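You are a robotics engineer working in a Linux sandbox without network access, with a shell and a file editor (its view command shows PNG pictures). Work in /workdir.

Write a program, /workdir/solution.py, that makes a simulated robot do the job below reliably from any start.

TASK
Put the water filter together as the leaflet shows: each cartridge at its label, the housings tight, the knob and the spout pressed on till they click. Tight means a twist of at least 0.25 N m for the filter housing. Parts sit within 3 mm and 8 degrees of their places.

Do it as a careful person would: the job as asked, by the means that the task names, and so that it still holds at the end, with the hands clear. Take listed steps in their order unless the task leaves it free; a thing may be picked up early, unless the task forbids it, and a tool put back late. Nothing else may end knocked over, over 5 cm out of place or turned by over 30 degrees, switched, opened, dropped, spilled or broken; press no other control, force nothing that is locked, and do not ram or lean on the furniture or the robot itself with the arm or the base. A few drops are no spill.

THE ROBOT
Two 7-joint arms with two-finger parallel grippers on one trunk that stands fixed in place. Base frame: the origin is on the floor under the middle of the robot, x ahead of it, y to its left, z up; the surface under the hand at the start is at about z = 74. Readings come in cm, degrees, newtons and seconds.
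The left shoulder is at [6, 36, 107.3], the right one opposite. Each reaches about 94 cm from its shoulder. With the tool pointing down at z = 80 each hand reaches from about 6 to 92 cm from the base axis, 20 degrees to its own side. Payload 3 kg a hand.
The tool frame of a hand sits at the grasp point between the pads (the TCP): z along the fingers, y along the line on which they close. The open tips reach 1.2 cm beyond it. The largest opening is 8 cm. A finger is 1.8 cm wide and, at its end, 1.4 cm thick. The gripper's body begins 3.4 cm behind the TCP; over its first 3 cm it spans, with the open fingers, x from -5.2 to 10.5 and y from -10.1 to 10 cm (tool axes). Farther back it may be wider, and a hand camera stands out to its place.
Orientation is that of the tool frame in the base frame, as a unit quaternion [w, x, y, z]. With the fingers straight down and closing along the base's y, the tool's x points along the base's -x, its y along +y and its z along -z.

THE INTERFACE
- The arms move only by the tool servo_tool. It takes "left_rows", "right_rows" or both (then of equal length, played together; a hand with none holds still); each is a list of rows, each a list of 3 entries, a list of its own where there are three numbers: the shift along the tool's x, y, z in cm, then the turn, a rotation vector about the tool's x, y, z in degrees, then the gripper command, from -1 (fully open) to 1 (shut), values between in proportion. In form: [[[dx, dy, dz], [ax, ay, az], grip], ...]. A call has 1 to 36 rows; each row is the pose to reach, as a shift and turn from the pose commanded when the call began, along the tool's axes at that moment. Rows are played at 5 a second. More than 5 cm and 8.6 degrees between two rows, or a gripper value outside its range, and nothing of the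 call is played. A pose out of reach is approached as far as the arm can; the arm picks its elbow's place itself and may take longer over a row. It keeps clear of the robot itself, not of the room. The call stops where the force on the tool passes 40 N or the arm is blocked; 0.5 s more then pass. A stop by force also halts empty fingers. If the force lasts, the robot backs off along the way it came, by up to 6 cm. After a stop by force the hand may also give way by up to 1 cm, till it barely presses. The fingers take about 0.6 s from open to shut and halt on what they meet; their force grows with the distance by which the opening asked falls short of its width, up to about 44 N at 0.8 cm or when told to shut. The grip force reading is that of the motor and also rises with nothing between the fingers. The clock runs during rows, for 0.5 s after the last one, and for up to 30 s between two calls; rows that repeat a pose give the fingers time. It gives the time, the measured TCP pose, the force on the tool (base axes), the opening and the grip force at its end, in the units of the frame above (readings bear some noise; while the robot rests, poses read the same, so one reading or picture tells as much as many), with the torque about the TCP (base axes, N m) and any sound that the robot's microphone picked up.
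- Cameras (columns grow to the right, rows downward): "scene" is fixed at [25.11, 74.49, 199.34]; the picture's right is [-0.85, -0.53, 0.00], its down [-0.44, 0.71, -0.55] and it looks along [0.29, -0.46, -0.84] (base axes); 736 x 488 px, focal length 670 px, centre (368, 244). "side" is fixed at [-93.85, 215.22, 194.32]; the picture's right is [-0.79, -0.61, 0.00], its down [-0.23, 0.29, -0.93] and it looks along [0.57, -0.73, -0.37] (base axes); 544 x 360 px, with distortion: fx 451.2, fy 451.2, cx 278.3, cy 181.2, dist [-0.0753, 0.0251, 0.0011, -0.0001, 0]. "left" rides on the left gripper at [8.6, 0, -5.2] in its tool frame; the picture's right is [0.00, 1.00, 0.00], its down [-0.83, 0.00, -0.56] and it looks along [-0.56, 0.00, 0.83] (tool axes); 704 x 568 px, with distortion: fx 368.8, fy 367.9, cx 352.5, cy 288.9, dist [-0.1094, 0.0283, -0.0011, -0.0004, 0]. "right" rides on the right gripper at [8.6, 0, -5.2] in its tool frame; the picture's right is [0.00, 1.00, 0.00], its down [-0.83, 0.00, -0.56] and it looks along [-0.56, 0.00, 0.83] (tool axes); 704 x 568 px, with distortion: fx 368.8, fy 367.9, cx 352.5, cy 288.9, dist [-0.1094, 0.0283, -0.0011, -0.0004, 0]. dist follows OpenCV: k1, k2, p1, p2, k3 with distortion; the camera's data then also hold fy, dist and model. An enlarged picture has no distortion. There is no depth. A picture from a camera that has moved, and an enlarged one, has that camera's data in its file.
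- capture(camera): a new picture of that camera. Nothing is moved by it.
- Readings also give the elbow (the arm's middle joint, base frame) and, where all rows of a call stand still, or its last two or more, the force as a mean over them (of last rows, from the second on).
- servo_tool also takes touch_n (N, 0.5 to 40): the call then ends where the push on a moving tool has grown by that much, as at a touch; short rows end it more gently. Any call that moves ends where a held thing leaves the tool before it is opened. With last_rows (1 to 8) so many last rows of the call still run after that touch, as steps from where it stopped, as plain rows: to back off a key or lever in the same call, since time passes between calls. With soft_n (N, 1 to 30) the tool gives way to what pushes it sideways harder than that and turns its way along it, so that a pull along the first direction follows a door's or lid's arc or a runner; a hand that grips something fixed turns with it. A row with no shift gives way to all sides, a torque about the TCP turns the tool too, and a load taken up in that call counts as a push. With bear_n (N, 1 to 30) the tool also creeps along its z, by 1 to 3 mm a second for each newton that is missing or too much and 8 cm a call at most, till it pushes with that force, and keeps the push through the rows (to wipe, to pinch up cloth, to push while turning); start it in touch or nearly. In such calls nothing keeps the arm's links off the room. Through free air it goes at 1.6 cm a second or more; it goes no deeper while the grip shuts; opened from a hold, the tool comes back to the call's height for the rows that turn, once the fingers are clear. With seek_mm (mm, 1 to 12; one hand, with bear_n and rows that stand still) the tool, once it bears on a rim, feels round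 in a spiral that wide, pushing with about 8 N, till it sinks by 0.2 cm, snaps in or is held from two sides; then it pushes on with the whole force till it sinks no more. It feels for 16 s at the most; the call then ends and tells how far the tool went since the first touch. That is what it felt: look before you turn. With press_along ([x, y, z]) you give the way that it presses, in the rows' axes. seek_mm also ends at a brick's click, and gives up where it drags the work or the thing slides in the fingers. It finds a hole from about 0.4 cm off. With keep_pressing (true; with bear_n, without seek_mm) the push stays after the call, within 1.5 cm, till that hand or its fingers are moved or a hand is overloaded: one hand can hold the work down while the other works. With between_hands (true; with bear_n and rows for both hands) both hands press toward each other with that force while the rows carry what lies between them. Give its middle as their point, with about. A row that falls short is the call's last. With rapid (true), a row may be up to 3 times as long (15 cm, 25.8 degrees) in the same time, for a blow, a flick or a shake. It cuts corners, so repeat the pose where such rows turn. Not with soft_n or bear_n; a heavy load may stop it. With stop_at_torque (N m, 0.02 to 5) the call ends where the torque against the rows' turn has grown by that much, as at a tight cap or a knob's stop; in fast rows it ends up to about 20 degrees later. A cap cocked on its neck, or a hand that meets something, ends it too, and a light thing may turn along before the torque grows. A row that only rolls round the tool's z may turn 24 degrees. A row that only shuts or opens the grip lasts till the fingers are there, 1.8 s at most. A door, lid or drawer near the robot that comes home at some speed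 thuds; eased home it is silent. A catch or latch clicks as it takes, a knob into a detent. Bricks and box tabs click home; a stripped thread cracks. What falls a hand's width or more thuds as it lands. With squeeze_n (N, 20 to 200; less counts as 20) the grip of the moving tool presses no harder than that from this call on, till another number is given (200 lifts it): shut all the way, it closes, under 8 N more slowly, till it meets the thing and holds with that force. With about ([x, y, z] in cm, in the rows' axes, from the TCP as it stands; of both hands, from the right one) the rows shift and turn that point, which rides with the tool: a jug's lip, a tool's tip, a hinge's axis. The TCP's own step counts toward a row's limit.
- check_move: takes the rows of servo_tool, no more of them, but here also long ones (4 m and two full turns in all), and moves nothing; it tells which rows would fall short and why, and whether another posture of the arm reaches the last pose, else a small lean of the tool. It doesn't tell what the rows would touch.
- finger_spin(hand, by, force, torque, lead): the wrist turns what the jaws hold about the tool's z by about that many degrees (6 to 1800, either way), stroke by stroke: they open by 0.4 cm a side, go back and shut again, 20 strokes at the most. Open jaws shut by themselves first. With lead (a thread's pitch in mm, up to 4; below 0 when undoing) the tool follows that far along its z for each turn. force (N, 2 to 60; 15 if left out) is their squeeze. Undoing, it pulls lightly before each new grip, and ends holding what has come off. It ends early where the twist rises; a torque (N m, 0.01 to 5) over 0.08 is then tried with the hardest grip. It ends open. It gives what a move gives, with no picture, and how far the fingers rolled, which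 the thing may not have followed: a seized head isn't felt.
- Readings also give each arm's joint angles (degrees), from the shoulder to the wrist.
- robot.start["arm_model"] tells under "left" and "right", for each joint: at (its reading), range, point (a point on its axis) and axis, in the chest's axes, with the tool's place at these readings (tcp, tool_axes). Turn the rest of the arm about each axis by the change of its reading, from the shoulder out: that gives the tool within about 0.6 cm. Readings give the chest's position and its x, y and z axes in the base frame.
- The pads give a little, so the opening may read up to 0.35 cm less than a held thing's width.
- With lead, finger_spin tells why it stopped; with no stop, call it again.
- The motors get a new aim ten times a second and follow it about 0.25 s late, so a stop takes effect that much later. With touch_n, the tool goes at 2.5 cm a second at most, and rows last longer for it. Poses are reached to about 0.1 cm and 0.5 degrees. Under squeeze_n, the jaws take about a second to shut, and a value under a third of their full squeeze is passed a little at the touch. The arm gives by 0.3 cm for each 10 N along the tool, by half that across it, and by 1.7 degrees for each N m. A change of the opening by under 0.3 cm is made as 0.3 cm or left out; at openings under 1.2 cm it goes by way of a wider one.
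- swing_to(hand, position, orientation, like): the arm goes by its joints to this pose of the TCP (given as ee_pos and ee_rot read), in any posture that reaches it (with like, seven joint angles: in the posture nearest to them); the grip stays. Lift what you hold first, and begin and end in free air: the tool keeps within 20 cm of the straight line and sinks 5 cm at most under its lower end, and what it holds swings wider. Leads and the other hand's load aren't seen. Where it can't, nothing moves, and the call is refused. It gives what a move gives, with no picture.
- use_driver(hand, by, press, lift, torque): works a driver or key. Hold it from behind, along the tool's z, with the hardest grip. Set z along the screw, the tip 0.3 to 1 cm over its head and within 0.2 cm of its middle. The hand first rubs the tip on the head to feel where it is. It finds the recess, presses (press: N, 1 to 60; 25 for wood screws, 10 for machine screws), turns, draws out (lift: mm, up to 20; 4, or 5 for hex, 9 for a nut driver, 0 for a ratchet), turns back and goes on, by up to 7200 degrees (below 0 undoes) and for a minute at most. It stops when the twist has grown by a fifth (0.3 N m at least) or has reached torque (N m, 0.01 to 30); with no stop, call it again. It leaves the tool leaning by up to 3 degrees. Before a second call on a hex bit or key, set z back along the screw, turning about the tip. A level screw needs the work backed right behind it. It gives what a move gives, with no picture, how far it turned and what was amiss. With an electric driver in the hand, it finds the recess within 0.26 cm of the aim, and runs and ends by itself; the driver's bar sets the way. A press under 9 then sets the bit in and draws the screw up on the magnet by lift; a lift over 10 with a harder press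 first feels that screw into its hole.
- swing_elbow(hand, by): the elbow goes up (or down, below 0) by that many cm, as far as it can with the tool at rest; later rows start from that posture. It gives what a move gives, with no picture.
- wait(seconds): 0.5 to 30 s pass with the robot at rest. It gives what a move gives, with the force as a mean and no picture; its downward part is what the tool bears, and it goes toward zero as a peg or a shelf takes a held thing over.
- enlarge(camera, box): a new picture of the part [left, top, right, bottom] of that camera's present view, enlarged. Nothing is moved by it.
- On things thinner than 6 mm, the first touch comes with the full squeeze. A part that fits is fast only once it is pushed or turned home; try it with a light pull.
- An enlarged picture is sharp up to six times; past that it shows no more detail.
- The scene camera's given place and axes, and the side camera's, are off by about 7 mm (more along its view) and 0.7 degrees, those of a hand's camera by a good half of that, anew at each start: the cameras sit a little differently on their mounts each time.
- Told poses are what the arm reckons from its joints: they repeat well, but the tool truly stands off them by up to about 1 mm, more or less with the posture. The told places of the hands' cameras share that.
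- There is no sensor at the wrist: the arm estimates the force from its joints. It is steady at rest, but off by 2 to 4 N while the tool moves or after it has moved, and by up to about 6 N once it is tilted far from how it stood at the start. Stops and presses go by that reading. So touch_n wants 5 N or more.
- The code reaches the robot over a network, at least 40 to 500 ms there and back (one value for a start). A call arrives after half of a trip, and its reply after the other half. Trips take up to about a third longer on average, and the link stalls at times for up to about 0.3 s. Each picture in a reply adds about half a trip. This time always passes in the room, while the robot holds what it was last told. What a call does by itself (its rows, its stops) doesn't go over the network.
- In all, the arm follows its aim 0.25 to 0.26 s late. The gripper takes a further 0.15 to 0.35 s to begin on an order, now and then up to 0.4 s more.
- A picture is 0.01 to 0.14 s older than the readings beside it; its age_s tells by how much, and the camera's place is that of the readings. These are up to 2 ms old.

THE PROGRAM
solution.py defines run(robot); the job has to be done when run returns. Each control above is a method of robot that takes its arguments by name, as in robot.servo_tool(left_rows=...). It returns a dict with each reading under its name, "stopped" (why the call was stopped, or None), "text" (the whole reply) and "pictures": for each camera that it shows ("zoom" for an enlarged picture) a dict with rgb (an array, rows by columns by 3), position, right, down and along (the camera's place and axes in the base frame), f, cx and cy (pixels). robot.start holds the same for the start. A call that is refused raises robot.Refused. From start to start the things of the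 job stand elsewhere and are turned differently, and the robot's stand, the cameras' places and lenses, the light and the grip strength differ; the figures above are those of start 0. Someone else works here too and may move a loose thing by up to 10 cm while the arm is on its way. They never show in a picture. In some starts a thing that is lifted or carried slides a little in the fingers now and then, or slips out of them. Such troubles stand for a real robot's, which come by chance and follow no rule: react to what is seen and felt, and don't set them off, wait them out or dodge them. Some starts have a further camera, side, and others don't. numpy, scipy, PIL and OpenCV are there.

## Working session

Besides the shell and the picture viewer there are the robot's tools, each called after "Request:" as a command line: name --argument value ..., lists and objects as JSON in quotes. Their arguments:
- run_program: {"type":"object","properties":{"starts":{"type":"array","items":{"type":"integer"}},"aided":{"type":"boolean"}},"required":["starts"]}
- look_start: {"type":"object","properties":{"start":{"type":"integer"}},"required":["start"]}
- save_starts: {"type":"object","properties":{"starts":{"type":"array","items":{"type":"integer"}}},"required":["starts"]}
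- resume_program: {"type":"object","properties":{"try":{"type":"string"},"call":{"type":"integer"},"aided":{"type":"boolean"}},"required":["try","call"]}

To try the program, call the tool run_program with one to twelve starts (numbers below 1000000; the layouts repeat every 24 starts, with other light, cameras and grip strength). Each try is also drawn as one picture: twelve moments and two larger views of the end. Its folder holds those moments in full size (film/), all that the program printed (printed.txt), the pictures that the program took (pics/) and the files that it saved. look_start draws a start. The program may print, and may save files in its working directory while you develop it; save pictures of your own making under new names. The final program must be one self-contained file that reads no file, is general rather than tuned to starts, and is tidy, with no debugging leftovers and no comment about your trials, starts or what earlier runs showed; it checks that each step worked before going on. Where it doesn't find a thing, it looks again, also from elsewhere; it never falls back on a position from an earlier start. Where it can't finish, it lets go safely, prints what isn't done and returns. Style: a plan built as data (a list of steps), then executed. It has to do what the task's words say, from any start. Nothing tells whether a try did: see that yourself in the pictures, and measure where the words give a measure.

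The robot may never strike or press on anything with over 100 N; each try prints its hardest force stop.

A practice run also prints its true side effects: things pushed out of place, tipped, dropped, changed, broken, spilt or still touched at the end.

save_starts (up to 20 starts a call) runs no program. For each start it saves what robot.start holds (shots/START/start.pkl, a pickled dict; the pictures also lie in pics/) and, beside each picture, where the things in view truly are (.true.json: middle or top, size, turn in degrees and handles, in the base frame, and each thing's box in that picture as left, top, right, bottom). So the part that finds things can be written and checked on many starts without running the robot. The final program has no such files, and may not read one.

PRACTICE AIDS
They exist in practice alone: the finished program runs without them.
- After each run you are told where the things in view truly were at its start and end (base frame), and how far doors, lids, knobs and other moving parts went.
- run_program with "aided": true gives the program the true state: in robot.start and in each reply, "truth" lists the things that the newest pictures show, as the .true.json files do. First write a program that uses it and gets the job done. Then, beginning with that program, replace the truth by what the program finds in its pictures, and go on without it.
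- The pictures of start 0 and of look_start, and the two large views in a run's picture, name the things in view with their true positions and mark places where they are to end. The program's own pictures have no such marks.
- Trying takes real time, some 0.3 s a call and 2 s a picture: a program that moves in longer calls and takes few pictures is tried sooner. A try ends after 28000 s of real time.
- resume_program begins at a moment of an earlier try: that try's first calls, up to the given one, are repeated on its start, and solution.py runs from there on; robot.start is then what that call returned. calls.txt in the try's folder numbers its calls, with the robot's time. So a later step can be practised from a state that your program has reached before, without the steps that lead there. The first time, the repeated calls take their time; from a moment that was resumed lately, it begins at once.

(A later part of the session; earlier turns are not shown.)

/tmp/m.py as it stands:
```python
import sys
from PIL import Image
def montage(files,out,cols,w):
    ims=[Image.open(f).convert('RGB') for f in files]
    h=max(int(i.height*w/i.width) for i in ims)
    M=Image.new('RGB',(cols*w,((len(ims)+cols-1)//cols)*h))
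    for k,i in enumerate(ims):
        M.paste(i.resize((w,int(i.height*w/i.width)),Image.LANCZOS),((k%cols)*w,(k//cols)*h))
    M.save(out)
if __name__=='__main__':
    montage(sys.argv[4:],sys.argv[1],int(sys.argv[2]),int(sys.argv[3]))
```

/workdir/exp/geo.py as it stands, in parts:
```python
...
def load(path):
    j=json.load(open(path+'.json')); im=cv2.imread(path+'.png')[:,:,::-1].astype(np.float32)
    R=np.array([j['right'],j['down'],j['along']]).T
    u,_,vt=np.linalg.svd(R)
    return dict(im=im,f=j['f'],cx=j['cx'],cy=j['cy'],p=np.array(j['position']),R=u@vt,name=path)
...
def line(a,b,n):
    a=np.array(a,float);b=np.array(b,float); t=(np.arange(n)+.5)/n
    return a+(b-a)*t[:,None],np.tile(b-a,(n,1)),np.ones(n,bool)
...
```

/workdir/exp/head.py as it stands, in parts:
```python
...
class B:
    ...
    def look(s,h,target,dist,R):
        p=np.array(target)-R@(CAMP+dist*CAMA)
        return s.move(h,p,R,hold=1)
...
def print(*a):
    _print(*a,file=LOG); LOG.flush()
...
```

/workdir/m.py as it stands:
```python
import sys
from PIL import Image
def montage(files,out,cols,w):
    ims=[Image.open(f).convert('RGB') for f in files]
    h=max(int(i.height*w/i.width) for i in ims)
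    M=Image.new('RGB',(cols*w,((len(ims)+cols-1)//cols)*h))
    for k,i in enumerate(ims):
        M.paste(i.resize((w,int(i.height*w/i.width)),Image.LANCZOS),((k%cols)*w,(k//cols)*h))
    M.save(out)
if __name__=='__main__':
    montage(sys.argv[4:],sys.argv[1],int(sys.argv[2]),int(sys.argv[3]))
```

View /workdir/v/a.png

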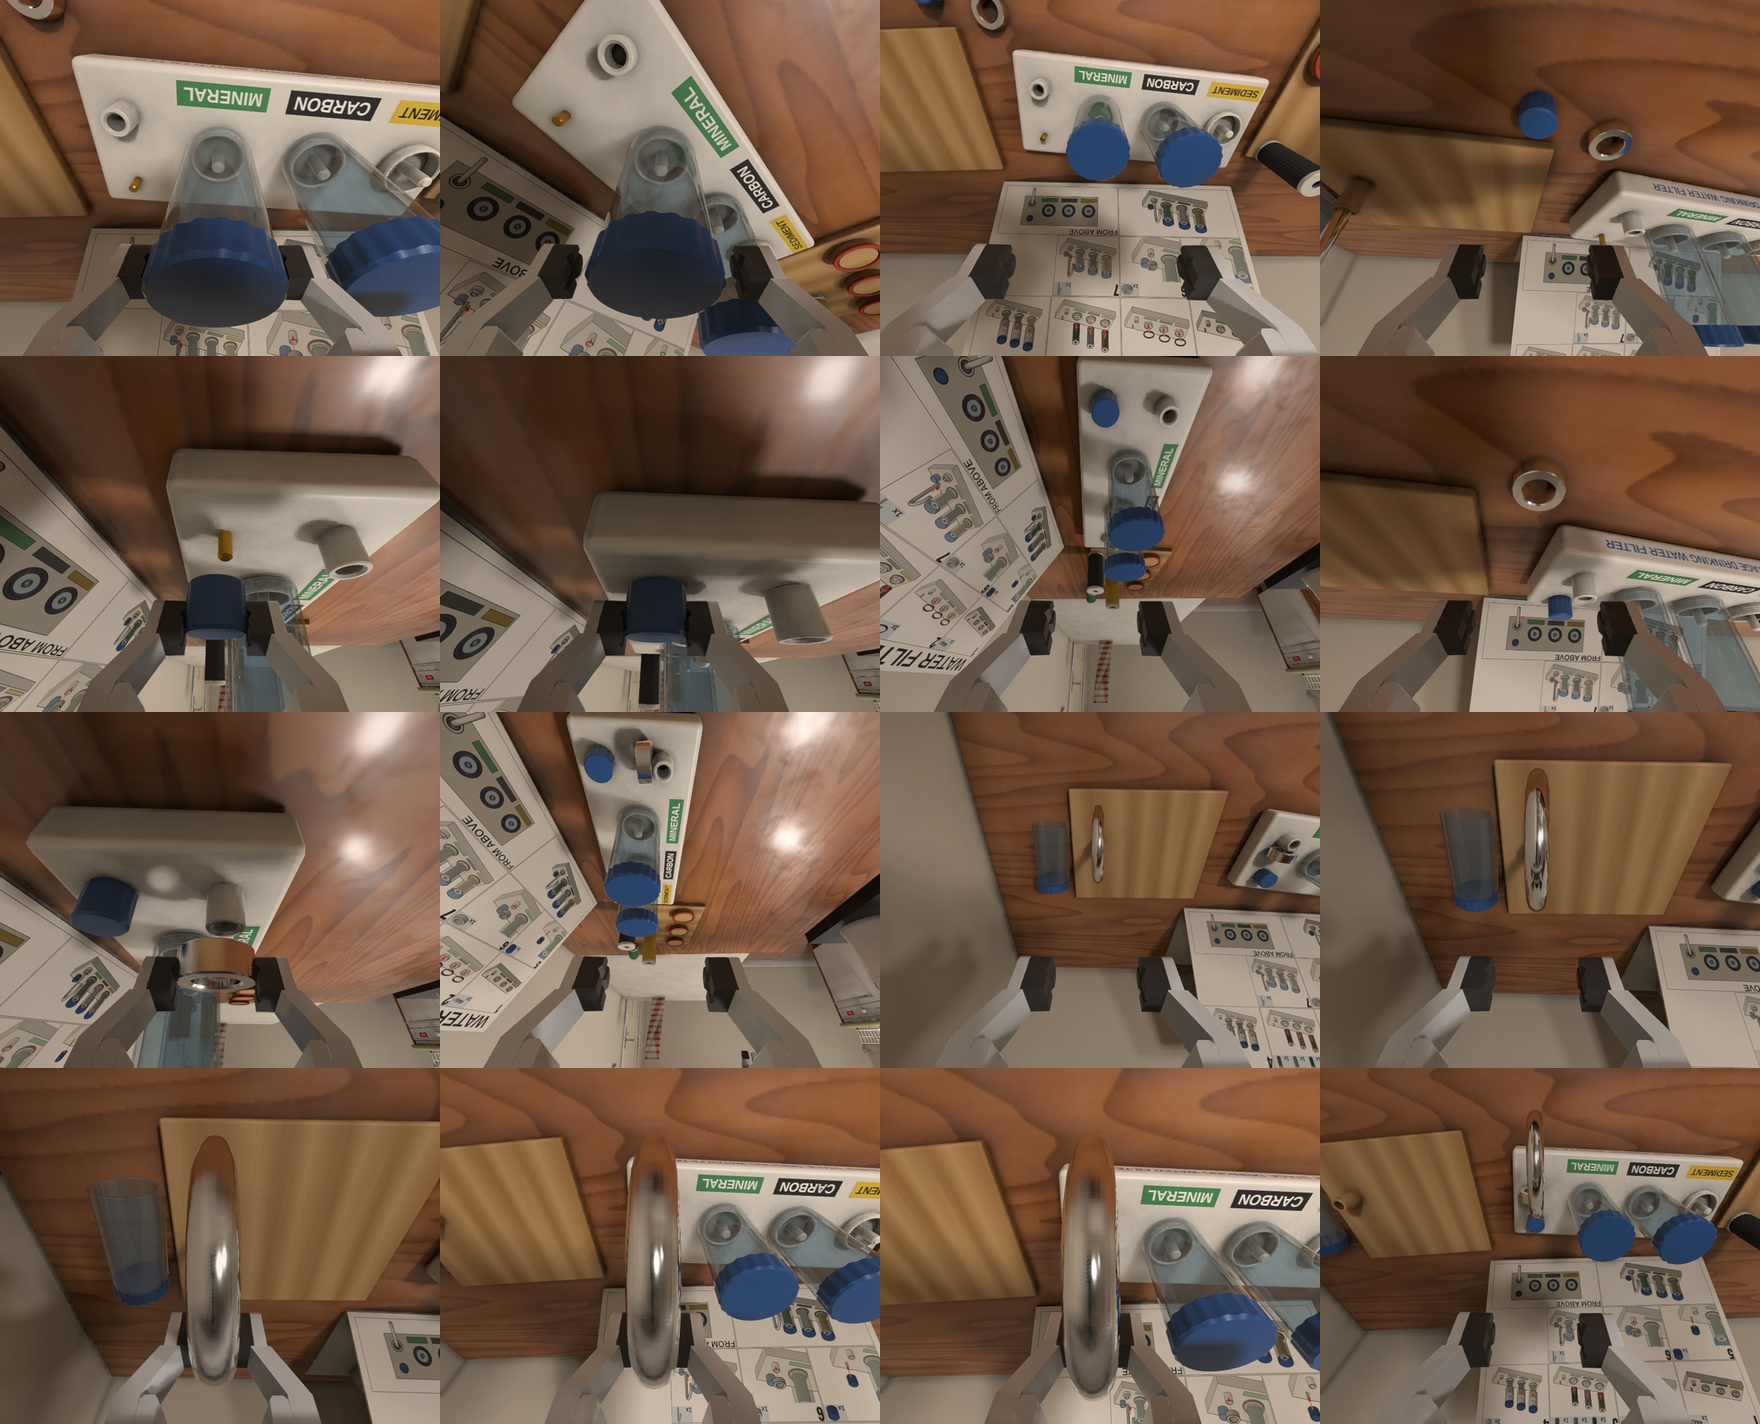

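```bash
cd /workdir
python3 - <<'E'
import json,cv2,numpy as np
ims=[]
for s in range(12):
    j=json.load(open(f'shots/{s}/pics/000_scene.json')); im=cv2.imread(f'shots/{s}/pics/000_scene.png')
    R=np.array([j['right'],j['down'],j['along']]).T; p=np.array(j['position'])
    xs=np.arange(120,20,-.33); ys=np.arange(90,-90,-.33)
    X,Y=np.meshgrid(xs,ys,indexing='ij'); P=np.stack([X,Y,0*X+74],-1); C=(P-p)@R
    u=C[...,0]/C[...,2]*j['f']+j['cx']; v=C[...,1]/C[...,2]*j['f']+j['cy']
    o=cv2.remap(im,u.astype('f4'),v.astype('f4'),cv2.INTER_LINEAR)
    for x in (40,60,80,100,110): cv2.line(o,(0,int((120-x)/.33)),(545,int((120-x)/.33)),(255,255,0),1) if x==100 else None
    for y in (-60,60): cv2.line(o,(int((90-y)/.33),0),(int((90-y)/.33),303),(255,255,0),1)
    cv2.putText(o,str(s),(5,20),0,.7,(255,255,255),2); ims.append(o); print(s,p,'dist' in j)
cv2.imwrite('v/a.png',np.vstack([np.hstack(ims[i:i+3]) for i in range(0,12,3)]))
E
```

```text
0 [ 25.11  74.49 199.34] False
1 [ 82.46  53.   167.58] False
2 [ 63.11  73.47 142.61] False
3 [ 68.06 100.09 173.85] False
4 [ 34.87  70.63 143.66] False
5 [ 76.03 112.45 225.19] False
6 [ 70.59 108.98 174.88] False
7 [  6.77 110.56 158.67] False
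8 [ 24.74  69.63 151.88] False
9 [ 75.71  81.23 189.  ] False
10 [ 12.57  66.07 142.61] False
11 [ 56.49  59.08 166.29] False
```

View /workdir/v/a.png

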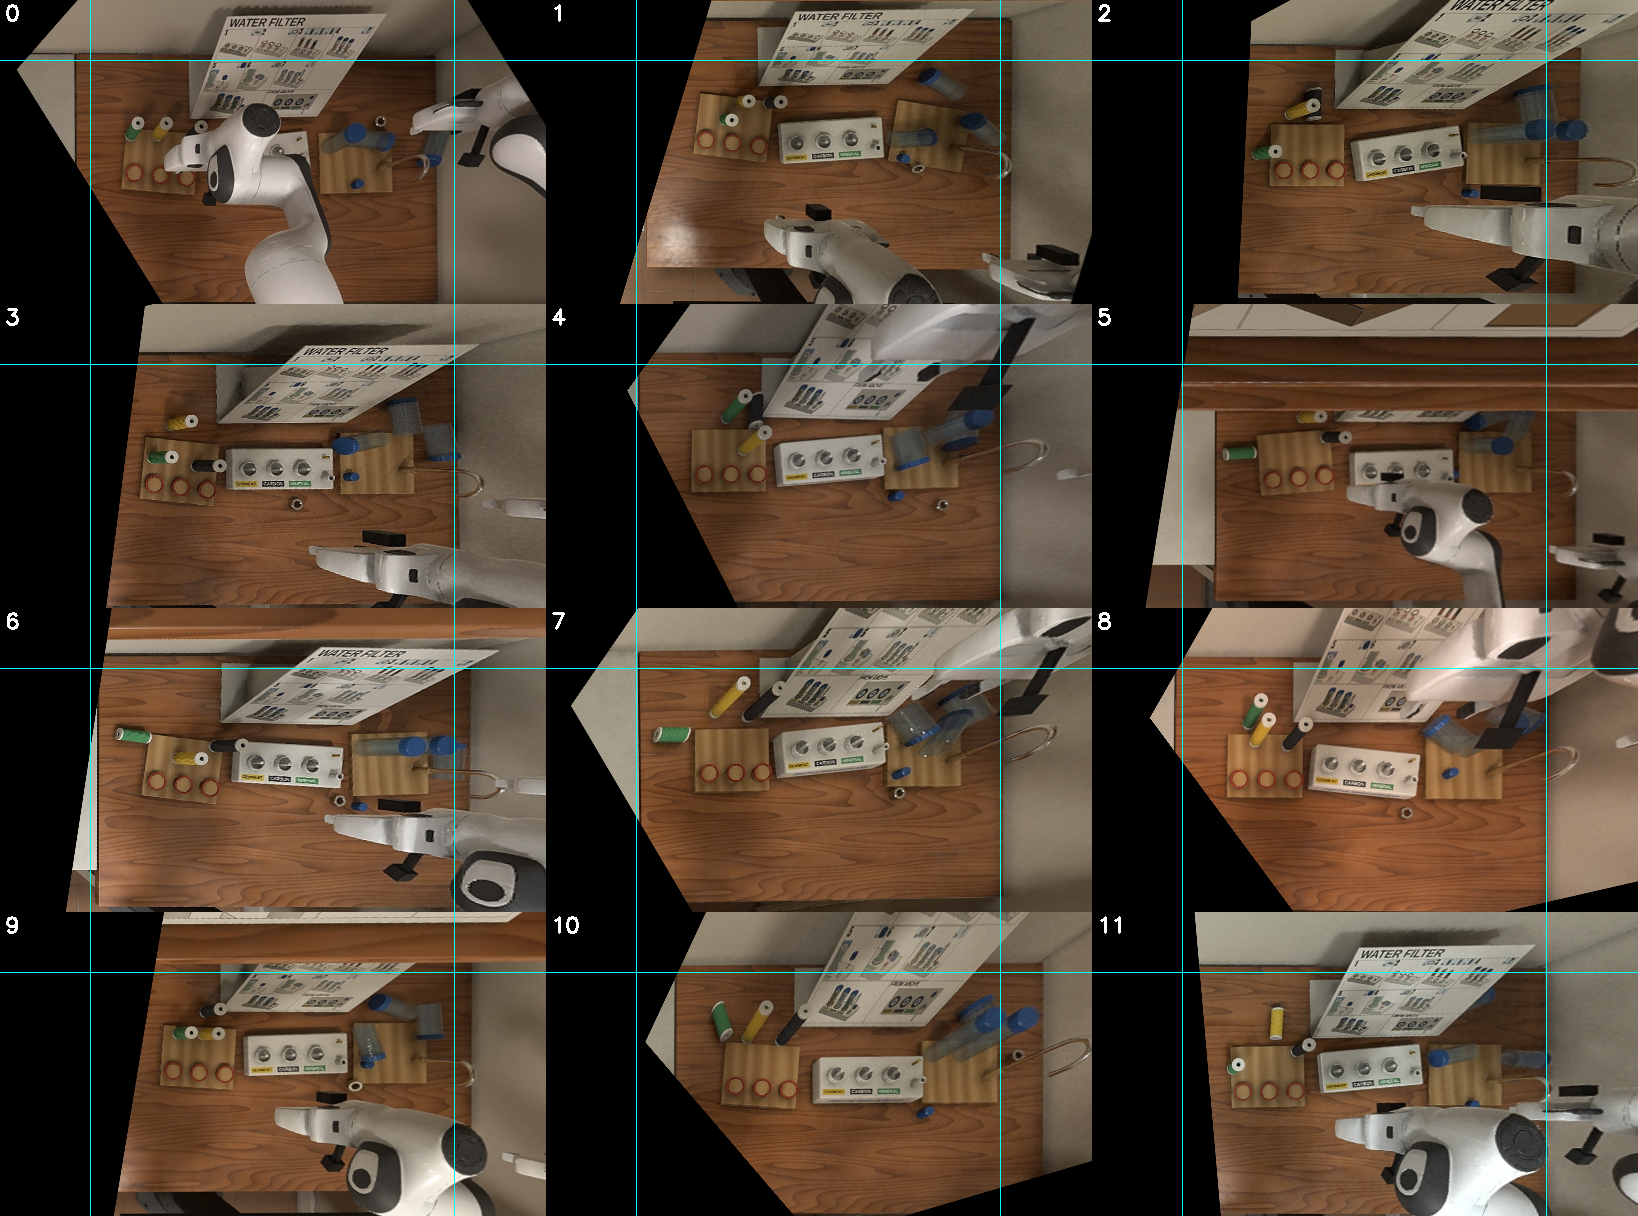

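```bash
cd /workdir && python3 m.py v/a.png 2 800 shots/0/pics/000_side.png shots/5/pics/000_scene.png shots/0/pics/000_scene.png shots/0/pics/000_right.png; ls shots/*/pics/000_side.png
```

```text
shots/0/pics/000_side.png
shots/1/pics/000_side.png
shots/10/pics/000_side.png
shots/11/pics/000_side.png
shots/2/pics/000_side.png
shots/3/pics/000_side.png
shots/4/pics/000_side.png
shots/5/pics/000_side.png
shots/6/pics/000_side.png
shots/7/pics/000_side.png
shots/8/pics/000_side.png
shots/9/pics/000_side.png
```

View /workdir/v/a.png

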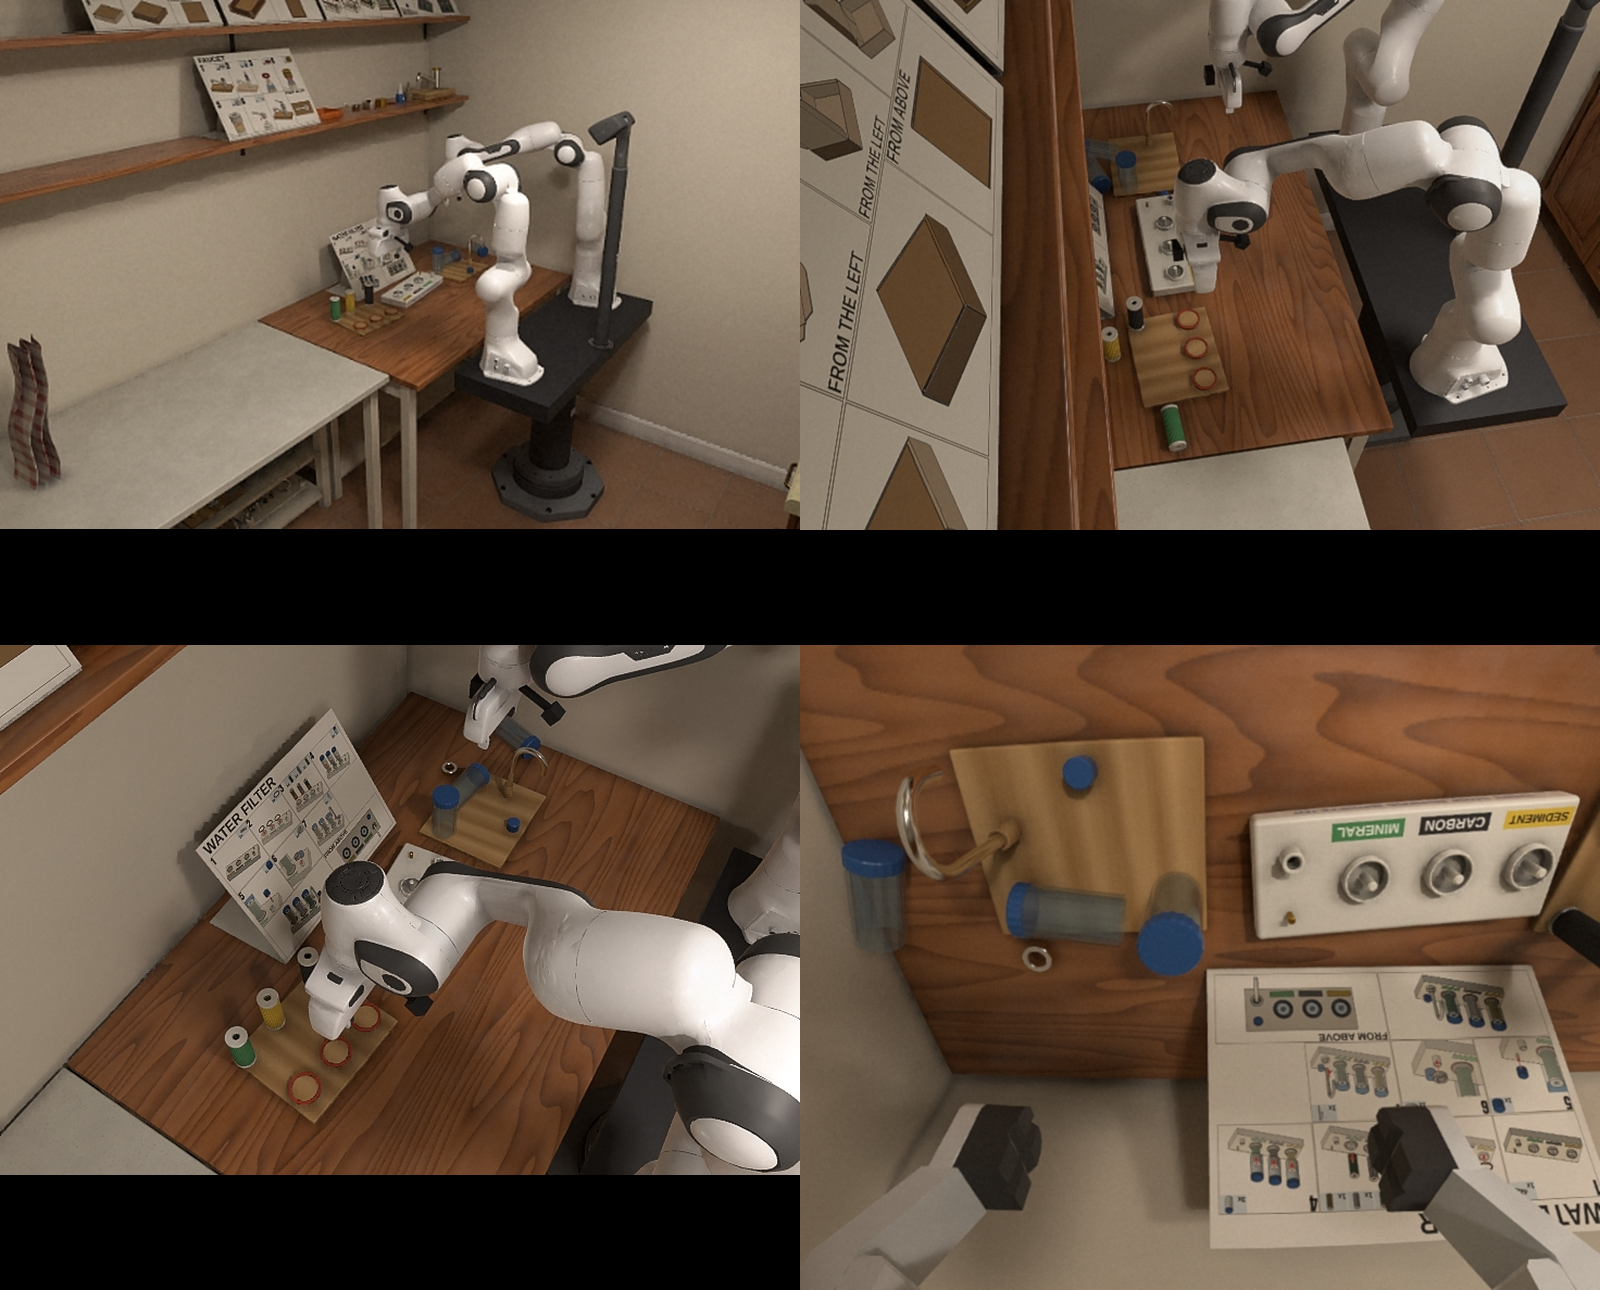

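```bash
cd /workdir && python3 - <<'E'
import pickle,numpy as np
S=pickle.load(open('shots/0/start.pkl','rb'))
np.set_printoptions(precision=3,suppress=True,linewidth=200)
for k,v in S['arm_model']['right'].items(): print(k,v)
print(S['right_ee_pos'],S['right_ee_rot'],S['chest position'],S['chest axes'])
print({k:v for k,v in S['pictures']['right'].items() if k!='rgb'})
L=pickle.load(open('runs/012_start6/shots.pkl','rb'))
for s in L[5:14]: print(s['pose'][0],s['pose'][1][:,2],s['q'])
print({k:v for k,v in L[0]['pic'].items() if k!='rgb'},L[0]['pic']['rgb'].shape)
E
head -12 runs/012_start6/calls.txt | cut -c1-250
```

```text
at [14.37, 6.26, 5.03, 102.78, -0.58, 70.97, 19.51]
range [[-164.0, 164.0], [-99.0, 99.0], [-164.0, 164.0], [6.0, 174.0], [-164.0, 164.0], [-33.0, 179.0], [-209.0, 119.0]]
point [[6.0, -36.0, 0.0], [6.0, -36.0, 0.0], [9.34, -35.15, 31.41], [17.07, -32.42, 30.52], [53.84, -19.45, 25.81], [53.84, -19.45, 25.81], [62.14, -16.5, 15.11]]
axis [[0.0, 0.0, 1.0], [-0.2481, 0.9687, 0.0], [0.1055, 0.027, 0.994], [-0.3315, 0.9434, 0.0095], [0.8909, 0.3164, -0.3257], [-0.3346, 0.9423, 0.0], [0.0002, 0.0001, -1.0]]
slides [False, False, False, False, False, False, False]
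tcp [62.14, -16.5, 5.11]
tool_axes [[-1.0, -0.0006, -0.0002], [-0.0006, 1.0, 0.0001], [0.0002, 0.0001, -1.0]]
[62.17, -16.49, 112.42] [0.0, -0.001, 1.0, 0.0] [0.0, -0.0, 107.29] [[1.0, 0.0004, 0.0], [-0.0004, 1.0, 0.0], [0.0, 0.0, 1.0]]
{'position': array([ 53.47, -16.5 , 117.6 ]), 'right': array([-0.001,  1.   ,  0.   ]), 'down': array([0.827, 0.001, 0.562]), 'along': array([ 0.562,  0.001, -0.827]), 'f': 368.8, 'cx': 352.5, 'cy': 288.9, 'fy': 367.9, 'dist': array([-0.109,  0.028, -0.001, -0.   ,  0.   ]), 'model': 'radial', 'age_s': 0.117}
[67.69 -5.02 88.9 ] [ 0.008 -0.    -1.   ] [22.9, 36.4, 4.5, 93.7, -3.8, 49.7, 29.5]
[67.54 -5.02 88.54] [ 0.024 -0.016 -1.   ] [20.3, 36.5, 7.8, 94.4, -8.0, 48.8, -12.3]
[ 67.53  -4.97 100.56] [-0.004 -0.004 -1.   ] [24.4, 28.2, 2.9, 88.7, -1.6, 63.4, 27.9]
[ 54.56 -24.27  85.97] [ 0.339  0.059 -0.939] [19.2, 12.5, -6.3, 149.5, -6.2, -2.0, 9.5]
[ 70.85 -12.68  82.56] [ 0.022  0.342 -0.939] [17.4, 40.9, -0.2, 98.2, 31.8, 37.9, -93.7]
[ 70.4  -12.73  79.42] [ 0.025  0.341 -0.94 ] [16.1, 43.8, 1.8, 98.4, 31.8, 34.4, -95.5]
[ 70.85 -12.78  99.44] [ 0.026  0.342 -0.939] [16.5, 25.3, -0.5, 97.2, 24.0, 52.8, -84.8]
[ 56.36 -17.86  83.94] [ 0.335  0.057 -0.94 ] [31.6, 19.9, -11.7, 141.9, -6.0, -1.0, 17.3]
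[ 64.48 -12.32  82.46] [ 0.025  0.339 -0.94 ] [22.9, 33.0, -2.7, 112.4, 39.0, 32.0, -98.5]
{'position': array([ 59.64,   3.47, 106.24]), 'right': array([-0.001,  1.   ,  0.002]), 'down': array([ 0.826, -0.   ,  0.564]), 'along': array([ 0.564,  0.002, -0.826]), 'f': 329.1, 'cx': 351.7, 'cy': 288.2, 'age_s': 0.029} (570, 704, 3)
1 2.3 s servo_tool
2 3.8 s servo_tool
3 6.6 s servo_tool
4 8.4 s servo_tool
5 10.8 s servo_tool
6 13.2 s servo_tool
7 13.5 s enlarge
8 15.8 s servo_tool
9 19.7 s servo_tool
10 24.7 s servo_tool
11 25.0 s enlarge
12 78.9 s finger_spin
```

```bash
mkdir -p /workdir/src && cd /workdir && cat > src/00_head.py <<'E'
"""Puts the three-stage water filter together as its leaflet shows.

The hand cameras are calibrated on the base's labels, the table is surveyed, and the steps of
PLAN are carried out in order. Each part is found, stood upright if need be, fitted and looked
at again. Lengths are in cm, angles in degrees and forces in N, all in the robot's base frame.
"""
from dataclasses import dataclass, field, replace
from itertools import combinations, product
from typing import NamedTuple

import cv2
import numpy as np
from scipy.ndimage import gaussian_filter1d
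from scipy.spatial.transform import Rotation

E
cat > src/10_geometry.py <<'E'

# ------------------------------------------------------------------------------------ geometry

X, Y, Z = np.eye(3)
DOWN = np.diag([-1.0, 1.0, -1.0])


class Setback(Exception):
    """A step did not go as planned; it may work after a new look."""


def length(v):
    return np.linalg.norm(v, axis=-1)


def unit(v):
    return v / np.maximum(length(v), 1e-9)[..., None]


def turn(vector):
    """The rotation matrix of a rotation vector."""
    return Rotation.from_rotvec(vector, degrees=True).as_matrix()


def turn_vector(matrix):
    return Rotation.from_matrix(matrix).as_rotvec(degrees=True)


def angle_between(a, b):
    return np.degrees(np.arctan2(length(np.cross(a, b)), np.sum(a * b, axis=-1)))


def swing(a, b):
    """The shortest rotation that takes direction a to direction b."""
    return turn(unit(np.cross(a, b) + 1e-8 * X) * angle_between(a, b))


def heading(degrees):
    return np.array([np.cos(np.radians(degrees)), np.sin(np.radians(degrees)), 0.0])


def bearing(v):
    return np.degrees(np.arctan2(v[..., 1], v[..., 0]))


def wrap(degrees, middle=0.0):
    return (degrees - middle + 180) % 360 - 180 + middle


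def lattice(*axes):
    return np.array(list(product(*axes)), float)


class Pose(NamedTuple):
    """A place p and axes R (its columns); both may be stacks."""
    p: np.ndarray
    R: np.ndarray

    def place(self, local):
        return self.p + np.asarray(local, float) @ self.R.T

    def local(self, points):
        return (points - self.p) @ self.R

    def times(self, other):
        return Pose(self.place(other.p), self.R @ other.R)

    def inverse(self):
        return Pose(-self.p @ self.R, self.R.T)

    def shifted(self, shift):
        return Pose(self.p + shift, self.R)

    def nudged(self, change):
        """Shifted and turned along its own axes by six numbers."""
        return self.times(Pose(change[:3], turn(change[3:6])))


def level(x, y, z, yaw=0.0):
    return Pose(np.array([x, y, z], float), turn(yaw * Z))


def stack(poses):
    return Pose(np.array([pose.p for pose in poses]), np.array([pose.R for pose in poses]))


class Cylinder(NamedTuple):
    centre: np.ndarray
    axis: np.ndarray
    radius: float
    half: float

    def distance(self, points):
        offset = points - self.centre
        along = offset @ self.axis
        side = np.sqrt(np.maximum((offset ** 2).sum(-1) - along ** 2, 0)) - self.radius
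        end = np.abs(along) - self.half
        return np.hypot(np.maximum(side, 0), np.maximum(end, 0)) + np.minimum(np.maximum(side, end), 0)


class Box(NamedTuple):
    pose: Pose
    half: tuple

    def distance(self, points):
        out = np.abs(self.pose.local(points)) - self.half
        return length(np.maximum(out, 0)) + np.minimum(out.max(-1), 0)


def block(pose, low, high):
    """The box between two corners that are given in the axes of pose."""
    low, high = np.array(low, float), np.array(high, float)
    return Box(Pose(pose.place((low + high) / 2), pose.R), (high - low) / 2)


def rod(start, end, radius):
    return Cylinder((start + end) / 2, unit(end - start), radius, length(end - start) / 2)

E
cat > src/20_arm.py <<'E'

# ---------------------------------------------------------------------------------------- arms

FULL_OPENING = 8.0
TIP = 1.2
CAMERA_PLACE = np.array([8.6, 0.0, -5.2])
CAMERA_LEAN = 34.2


def finger_balls(opening):
    """Both fingers as balls (x, y, z, radius) in the tool's axes; a radius includes its margin."""
    balls = []
    for z, x, side, share in product(np.linspace(TIP, -3.4, 7), (-0.9, 0, 0.9), (-1, 1), (0, 0.5, 1)):
        thickness = np.interp(-z, (0.9, 2.5), (1.5, 2.7))
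        balls.append((x, side * (opening / 2 + share * thickness), z, 0.08 if z > -1 else 0.25))
    return np.array(balls)


def body_balls():
    """The gripper's body, its camera and the wrist's last link."""
    across = np.linspace(-9.5, 9.5, 13)
    return np.vstack([
        lattice((-1.3, 0, 1.3), across, (-4.2,), (1.3,)),
        lattice((-1.2, 1.2), across * 0.93, (-6.2, -9.2), (2.1,)),
        lattice((-4.6,), (-1.2, 0, 1.2), (-4.7, -6.2, -7.6), (1.3,)),
        lattice((8.7, 10.1), (-0.7, 0.7), (-6.0, -7.4), (1.6,)),
        [(7, 0, -7.8, 1.6), (5, 0, -8.8, 1.6)],
        lattice((0,), (-6.5, 6.5), (-12.5,), (4.2,)),
        lattice((0,), (0,), (-13, -17, -21, -25), (5.5,)),
    ])


BODY_BALLS = body_balls()


def twist_of(R):
    """The tool's turn about the vertical, counted from fingers down with the camera behind."""
    quaternion = Rotation.from_matrix(R @ DOWN).as_quat()
    return np.degrees(2 * np.arctan2(quaternion[..., 2], quaternion[..., 3]))


def tool_axes(twist, pitch=0.0):
    """Fingers down, turned by twist, their tips swung away from the camera's side by pitch."""
    return turn(twist * Z) @ turn(-pitch * Y) @ DOWN


class Chain:
    """An arm's kinematics, for many poses at once."""

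    def __init__(self, start, name):
        model = start["arm_model"][name]
        chest = Pose(np.array(start["chest position"]), np.array(start["chest axes"]).T)
        self.at = np.array(model["at"])
        self.low, self.high = np.array(model["range"]).T
        self.points = chest.place(model["point"])
        self.axes = unit(np.array(model["axis"]) @ chest.R.T)
        self.tool = chest.times(Pose(np.array(model["tcp"]), np.array(model["tool_axes"]).T))

    def forward(self, angles):
        """The joints' places and axes and the tool's pose."""
        R, shift = np.tile(np.eye(3), (len(angles), 1, 1)), np.zeros((len(angles), 3))
        points, axes = [], []
        for point, axis, change in zip(self.points, self.axes, (angles - self.at).T):
            points.append(R @ point + shift)
            axes.append(R @ axis)
            R = R @ turn(np.outer(change, axis))
            shift = points[-1] - R @ point
        return np.stack(points, 1), np.stack(axes, 1), Pose(R @ self.tool.p + shift, R @ self.tool.R)

    def twist(self, pose):
        """The pose's twist, on the side of the full turn that the last joint can reach."""
        return wrap(twist_of(pose.R), bearing(pose.p - self.points[0]) + 45)

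    def solve(self, poses):
        """For a stack of poses: the joints' places and axes, elbow up, and the room left in the joints."""
        facing = bearing(poses.p - self.points[0])
        angles = np.tile([0.0, 25, 0, 110, 0, 45, 0], (len(facing), 1))
        angles[:, 0], angles[:, 6] = facing, facing - self.twist(poses)
        weights = np.array([1, 1, 0.15, 1, 1, 1, 1])
        for _ in range(16):
            points, axes, tool = self.forward(angles)
            error = np.hstack([(poses.p - tool.p) / 30, np.radians(turn_vector(poses.R @ tool.R.transpose(0, 2, 1)))])
            columns = np.concatenate([np.cross(axes, tool.p[:, None] - points) / 30, axes], 2) * weights[:, None]
            normal = columns.transpose(0, 2, 1) @ columns + 1e-3 * np.eye(6)
            change = np.degrees((columns @ np.linalg.solve(normal, error[..., None]))[..., 0]) * weights
            change *= np.minimum(1, 25 / (np.abs(change).max(1, keepdims=True) + 1e-9))
            angles = np.clip(angles + change, self.low, self.high)
        room = np.minimum(angles - self.low, self.high - angles)
        room[:, 3] = angles[:, 3] - 38
        return points, axes, np.where(length(error) < 0.01, room.min(1), -1.0)


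def link_balls(points, axes):
    """Forearm and wrist as balls in the base frame: their centres (poses x balls x 3) and radii."""
    elbow, wrist, across = points[:, 3], points[:, 5], axes[:, 5]
    centres = [wrist + share * (elbow - wrist) for share in (0, 0.2, 0.4, 0.6, 0.8, 1)]
    centres += [wrist + side * 6.5 * across + share * (elbow - wrist) for side in (-1, 1) for share in (0, 0.2)]
    return np.stack(centres, 1), np.array([6.5, 6.5, 7, 7.5, 7.5, 8, 6, 5.5, 6, 5.5])


def clearances(centres, radii, solids):
    """The gap between each set of balls and each solid (sets x solids), counted up to a few cm."""
    middle = centres.mean(1)
    extent = (length(centres - middle[:, None]) + radii).max(1)
    gaps = np.full((len(centres), len(solids)), 5.0)
    for k, solid in enumerate(solids):
        near = solid.distance(middle) < extent + 3
        if near.any():
            gaps[near, k] = (solid.distance(centres[near]) - radii).min(1)
    return gaps


def carried(poses, balls):
    """Balls that ride with the tool, at each of its poses."""
    return poses.p[:, None] + balls[:, :3] @ poses.R.transpose(0, 2, 1), balls[:, 3]


class Arm:
    """One arm: its readings, its moves and its camera."""

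    def __init__(self, robot, name):
        self.robot, self.name = robot, name
        self.side = 1 if name == "left" else -1
        self.chain = Chain(robot.start, name)
        self.reply = robot.start
        self.opening = FULL_OPENING
        self.held = None
        self.mount = np.zeros(6)
        self.white = np.ones(3)

    def read(self, what):
        return self.reply[f"{self.name}_{what}"]

    @property
    def pose(self):
        w, x, y, z = self.read("ee_rot")
        return Pose(np.array(self.read("ee_pos")), Rotation.from_quat([x, y, z, w]).as_matrix())

    @property
    def width(self):
        return self.read("gripper_width")

    def rows(self, poses):
        here, grip = self.pose, float(np.clip(1 - self.opening / 4, -1, 1))
        return {f"{self.name}_rows": [[here.local(pose.p).tolist(), turn_vector(here.R.T @ pose.R).tolist(), grip]
                                      for pose in poses]}

    def play(self, poses, **options):
        """Plays poses as rows; tells whether the last one was reached without a stop."""
        for first in range(0, len(poses), 36):
            self.reply = self.robot.servo_tool(**self.rows(poses[first:first + 36]), **options)
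            if self.reply["stopped"] or "out of reach" in self.reply["text"]:
                return False
        return True

    def between(self, start, goal, step, sweep):
        """Poses from start to goal; twist and lean change evenly, the way the wrist can go."""
        twists = [self.chain.twist(pose) for pose in (start, goal)]
        if length(turn_vector(start.R.T @ goal.R)) < 20:
            twists[1] = wrap(twists[1], twists[0])
        leans = [turn_vector(pose.R @ tool_axes(twist).T) for pose, twist in zip((start, goal), twists)]
        turning = np.hypot(twists[1] - twists[0], 1.2 * length(leans[1] - leans[0]))
        count = int(np.ceil(max(length(goal.p - start.p) / step, turning / sweep, 1)))
        return [Pose(start.p + share * (goal.p - start.p),
                     turn(leans[0] + share * (leans[1] - leans[0])) @ tool_axes(np.interp(share, (0, 1), twists)))
                for share in np.arange(1, count + 1) / count]

    def along(self, way, step, sweep):
        return [pose for start, goal in zip(way, way[1:]) for pose in self.between(start, goal, step, sweep)]

    def line(self, goal, step=2.0, **options):
        return self.play(self.between(self.pose, goal, step, 6) + [goal], **options)

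    def settle(self, goal):
        """Takes out what is left between the tool and its goal."""
        for _ in range(3):
            if length(self.pose.p - goal.p) > 0.035 or length(turn_vector(goal.R.T @ self.pose.R)) > 0.3:
                self.line(goal)

    def grip(self, opening, **options):
        self.opening = opening
        self.play([self.pose], **options)

    def pause(self, seconds=0.5):
        self.reply = self.robot.wait(seconds=seconds)

    def reaches(self, way):
        """Asks the robot whether it can follow these poses from where it stands."""
        poses = self.along([self.pose] + way, 25, 30)
        return len(poses) <= 36 and not falls_short(self.robot.check_move(**self.rows(poses)))

    def gaps(self, poses, solids, opening):
        """For a stack of poses: the gaps of the fingers and of the rest, and the joints' room."""
        points, axes, room = self.chain.solve(poses)
        fingers = clearances(*carried(poses, finger_balls(opening)), solids)
        rest = np.minimum(clearances(*carried(poses, BODY_BALLS), solids), clearances(*link_balls(points, axes), solids))
        return fingers, rest, room

    def route(self, start, goal, solids):
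        """The lowest free way up, across and down, if need be by way of a place nearer the robot."""
        def slack(poses):
            poses = stack(poses)
            fingers, rest, room = self.gaps(poses, solids, max(self.width, self.opening))
            load = clearances(*carried(poses, self.held.balls()), solids) if self.held else fingers
            return np.where(room < 0, -9, np.minimum(np.minimum(fingers, load) - 1.2, rest - 0.7).min(1))

        allowed = np.minimum(slack([start, goal]) - 0.25, 0)
        if allowed[1] < -8:
            return None
        floor = min(start.p[2], goal.p[2])
        for detour, rise in product((None, 0.75, 0.55), (0, 3, 6, 10, 14, 19, 25, 32)):
            over = [Pose(np.append(pose.p[:2], max(pose.p[2], floor + rise)), pose.R) for pose in (start, goal)]
            middle = []
            if detour:
                hub = (over[0].p + over[1].p) / 2 * (1, 0.7, 1)
                hub[0] = max(detour * hub[0], 42)
                middle = [Pose(hub, start.R), Pose(hub, goal.R)]
            legs = [[start, over[0]], [over[0], *middle, over[1]], [over[1], goal]]
            limits = (allowed[0] if allowed[0] > -8 else -99, 0, allowed[1])
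            if all(slack(self.along(legs[k], 2.0, 8)).min() >= limits[k] for k in (1, 0, 2)):
                return [over[0], *middle, over[1], goal]
        return None

    def travel(self, goal, solids, step=4.0):
        """Goes to goal through free air."""
        way = self.route(self.pose, goal, solids)
        if way is None or not self.reaches(way):
            raise Setback(f"the {self.name} hand has no free way to {goal.p.round()}")
        if not self.play(self.along([self.pose] + way, step, 7.5) + [goal]):
            raise Setback(f"the {self.name} hand was stopped on its way: {self.reply['stopped']}")

E
grep -rn "fall short" runs/*/log.txt runs/*/printed.txt | head -5 | cut -c1-600
```

```text
runs/003_start3/printed.txt:30:{'stopped': None, 'text': 'right hand would fall short: row 2 (row 2: joint 2 at its end (1 is at the shoulder); short by 9.9 cm and 0.0 degrees; no clear posture reaches the last pose from here)', 'right hand would fall short': 'row 2 (row 2: joint 2 at its end (1 is at the shoulder); short by 9.9 cm and 0.0 degrees; no clear posture reaches the last pose from here)', 'pictures': {}}
```

```bash
cd /workdir && sed -n 26,33p runs/003_start3/printed.txt | cut -c1-500; cat exp/fitbase2.py | head -60
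```

```text
1.2588634490966797 {'position': array([ 51.94,  -2.95, 111.33]), 'right': array([0.0033, 1.    , 0.0036]), 'down': array([ 0.5566, -0.0048,  0.8308]), 'along': array([ 8.308e-01, -8.000e-04, -5.566e-01]), 'f': 1251.3, 'cx': 678.2, 'cy': 207.2, 'age_s': 0.044}
1.1726760864257812 {'position': array([ 51.94,  -2.95, 111.33]), 'right': array([0.0034, 1.    , 0.0036]), 'down': array([ 0.5566, -0.0048,  0.8307]), 'along': array([ 8.308e-01, -8.000e-04, -5.566e-01]), 'f': 1251.8, 'cx': 42.6, 'cy': 207.2, 'age_s': 0.049}
1.214752435684204 {'position': array([ 51.95,  -2.95, 111.33]), 'right': array([0.0034, 1.    , 0.0036]), 'down': array([ 0.5566, -0.0048,  0.8307]), 'along': array([ 8.308e-01, -8.000e-04, -5.566e-01]), 'f': 1239.3, 'cx': 678.1, 'cy': 561.3, 'age_s': 0.035}
1.1430771350860596 {'position': array([ 51.94,  -2.95, 111.33]), 'right': array([0.0033, 1.    , 0.0035]), 'down': array([ 0.5567, -0.0048,  0.8307]), 'along': array([ 8.307e-01, -8.000e-04, -5.567e-01]), 'f': 1240.4, 'cx': 42.5, 'cy': 561.4, 'age_s': 0.036}
{'stopped': None, 'text': 'right hand would fall short: row 2 (row 2: joint 2 at its end (1 is at the shoulder); short by 9.9 cm and 0.0 degrees; no clear posture reaches the last pose from here)', 'right hand would fall short': 'row 2 (row 2: joint 2 at its end (1 is at the shoulder); short by 9.9 cm and 0.0 degrees; no clear posture reaches the last pose from here)', 'pictures': {}}
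from geo import *
import pickle,geo
np.set_printoptions(precision=3,suppress=True,linewidth=160)
TR={3:(65.7,0,-90),8:(65.1,4.7,-96),6:(68.0,0,-94)}
for st in TR:
  for h in ('right','left'):
    V=[from_shot(s) for s in pickle.load(open(f'../runs/006_start{st}/shots.pkl','rb')) if s['tag']=='base' and s['hand']==h]
    P=dict(d0=(0,.5),d1=(0,.5),d2=(0,.5),d3=(0,.5),d4=(0,.5),d5=(0,.5),x=(TR[st][0],.3),y=(TR[st][1],.3),z=(77.5,.3),yaw=(TR[st][2],1),lw=(3.55,.01),lh=(.9,.01),lv=(-4.7,.001),n0=(-12.2,.001),sp=(8.6,.001))
    def model(G,k,v):
        d=np.array([G['d%d'%i] for i in range(6)])
        R=Rot.from_euler('z',G['yaw'],degrees=True).as_matrix(); o=np.array([G['x'],G['y'],G['z']])
        eye=(cam(v,d)[0]-o)@R; L=[]
        for u in G['n0']+G['sp']*np.arange(3):
            c=[(u+a*G['lw'],G['lv']+b*G['lh'],0.0) for a,b in ((-1,-1),(1,-1),(1,1),(-1,1))]
            for i in range(4): L.append(line(c[i],c[(i+1)%4],14 if i%2==0 else 6))
        if 'ku' in G:
            L.append(sides((G['ku'],G['kv']),.4,.2,1.2,eye))
            L.append(circle((G['su'],G['sv'],2.2-.15),.66,eye,'back',30))
            for u in G['m0']+G['msp']*np.arange(3):
                L.append(circle((u,G['nv'],1.25),G['ni'],eye,'front'))
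        X,T,vis=cat(L)
        return X@R.T+o,T@R.T,vis,d
    # coarse: label blobs
    obs=[]
    R0=Rot.from_euler('z',TR[st][2],degrees=True).as_matrix(); o0=np.array([TR[st][0],TR[st][1],77.5])
    for v in V:
        gv,gu=np.meshgrid(np.arange(-6.5,-2.9,.04),np.arange(-17,11,.04),indexing='ij')
        X=np.c_[gu.ravel(),gv.ravel(),0*gu.ravel()]@R0.T+o0
        uv=proj(v,np.zeros(6),X).reshape(gu.shape+(2,)).astype(np.float32)
        im=cv2.remap(v['im'],uv[...,0],uv[...,1],cv2.INTER_LINEAR)+1e-3
        w=np.percentile(im.reshape(-1,3),80,0); n=im/w
        for j,m in ((2,(n[...,1]>1.5*n[...,0])),(0,(n[...,1]>1.9*n[...,2])&(n[...,1]>.65)),(1,(n.max(2)<.4)&(n[...,2]>.8*n[...,0])&(n.max(2)>.01))):
            cs=cv2.findContours(m.astype('u1'),cv2.RETR_EXTERNAL,cv2.CHAIN_APPROX_NONE)[0]
            if not cs: continue
            (a,b),(w_,h_),t=cv2.minAreaRect(max(cs,key=cv2.contourArea))
            if abs(max(w_,h_)*.04-7.1)<.25 and abs(min(w_,h_)*.04-1.8)<.2:
                obs.append((v,j,proj(v,np.zeros(6),(np.array([[-17+a*.04,-6.5+b*.04,0]])@R0.T+o0))[0]))
    x0=np.array([p[0] for p in P.values()])[:10]; sg=np.array([p[1] for p in P.values()])[:10]
    def res(x):
        R=Rot.from_euler('z',x[9],degrees=True).as_matrix()
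        return np.concatenate([(proj(v,x[:6],np.array([[-12.2+8.6*j,-4.7,0]])@R.T+x[6:9])[0]-q) for v,j,q in obs]+[(x-x0)/sg])
    x=least_squares(res,x0).x
    for k,a in zip(list(P),x): P[k]=(a,P[k][1]*3)
    P.update(lw=(3.55,.1),lh=(.9,.1),sp=(8.6,.1),ku=(12.7,.2),kv=(3.75,.2),su=(12.7,.2),sv=(-2.8,.2),m0=(-12.2,.2),msp=(8.6,.1),nv=(0,.1),ni=(2.1,.1))
    G=fit(V,list(P),[p[0] for p in P.values()],model,np.array([p[1] for p in P.values()]),ranges=(4,3,3,2,2))
    if st==3 and h=='right': print(list(G))
    print(st,h,len(obs),np.array(list(G.values())))
```

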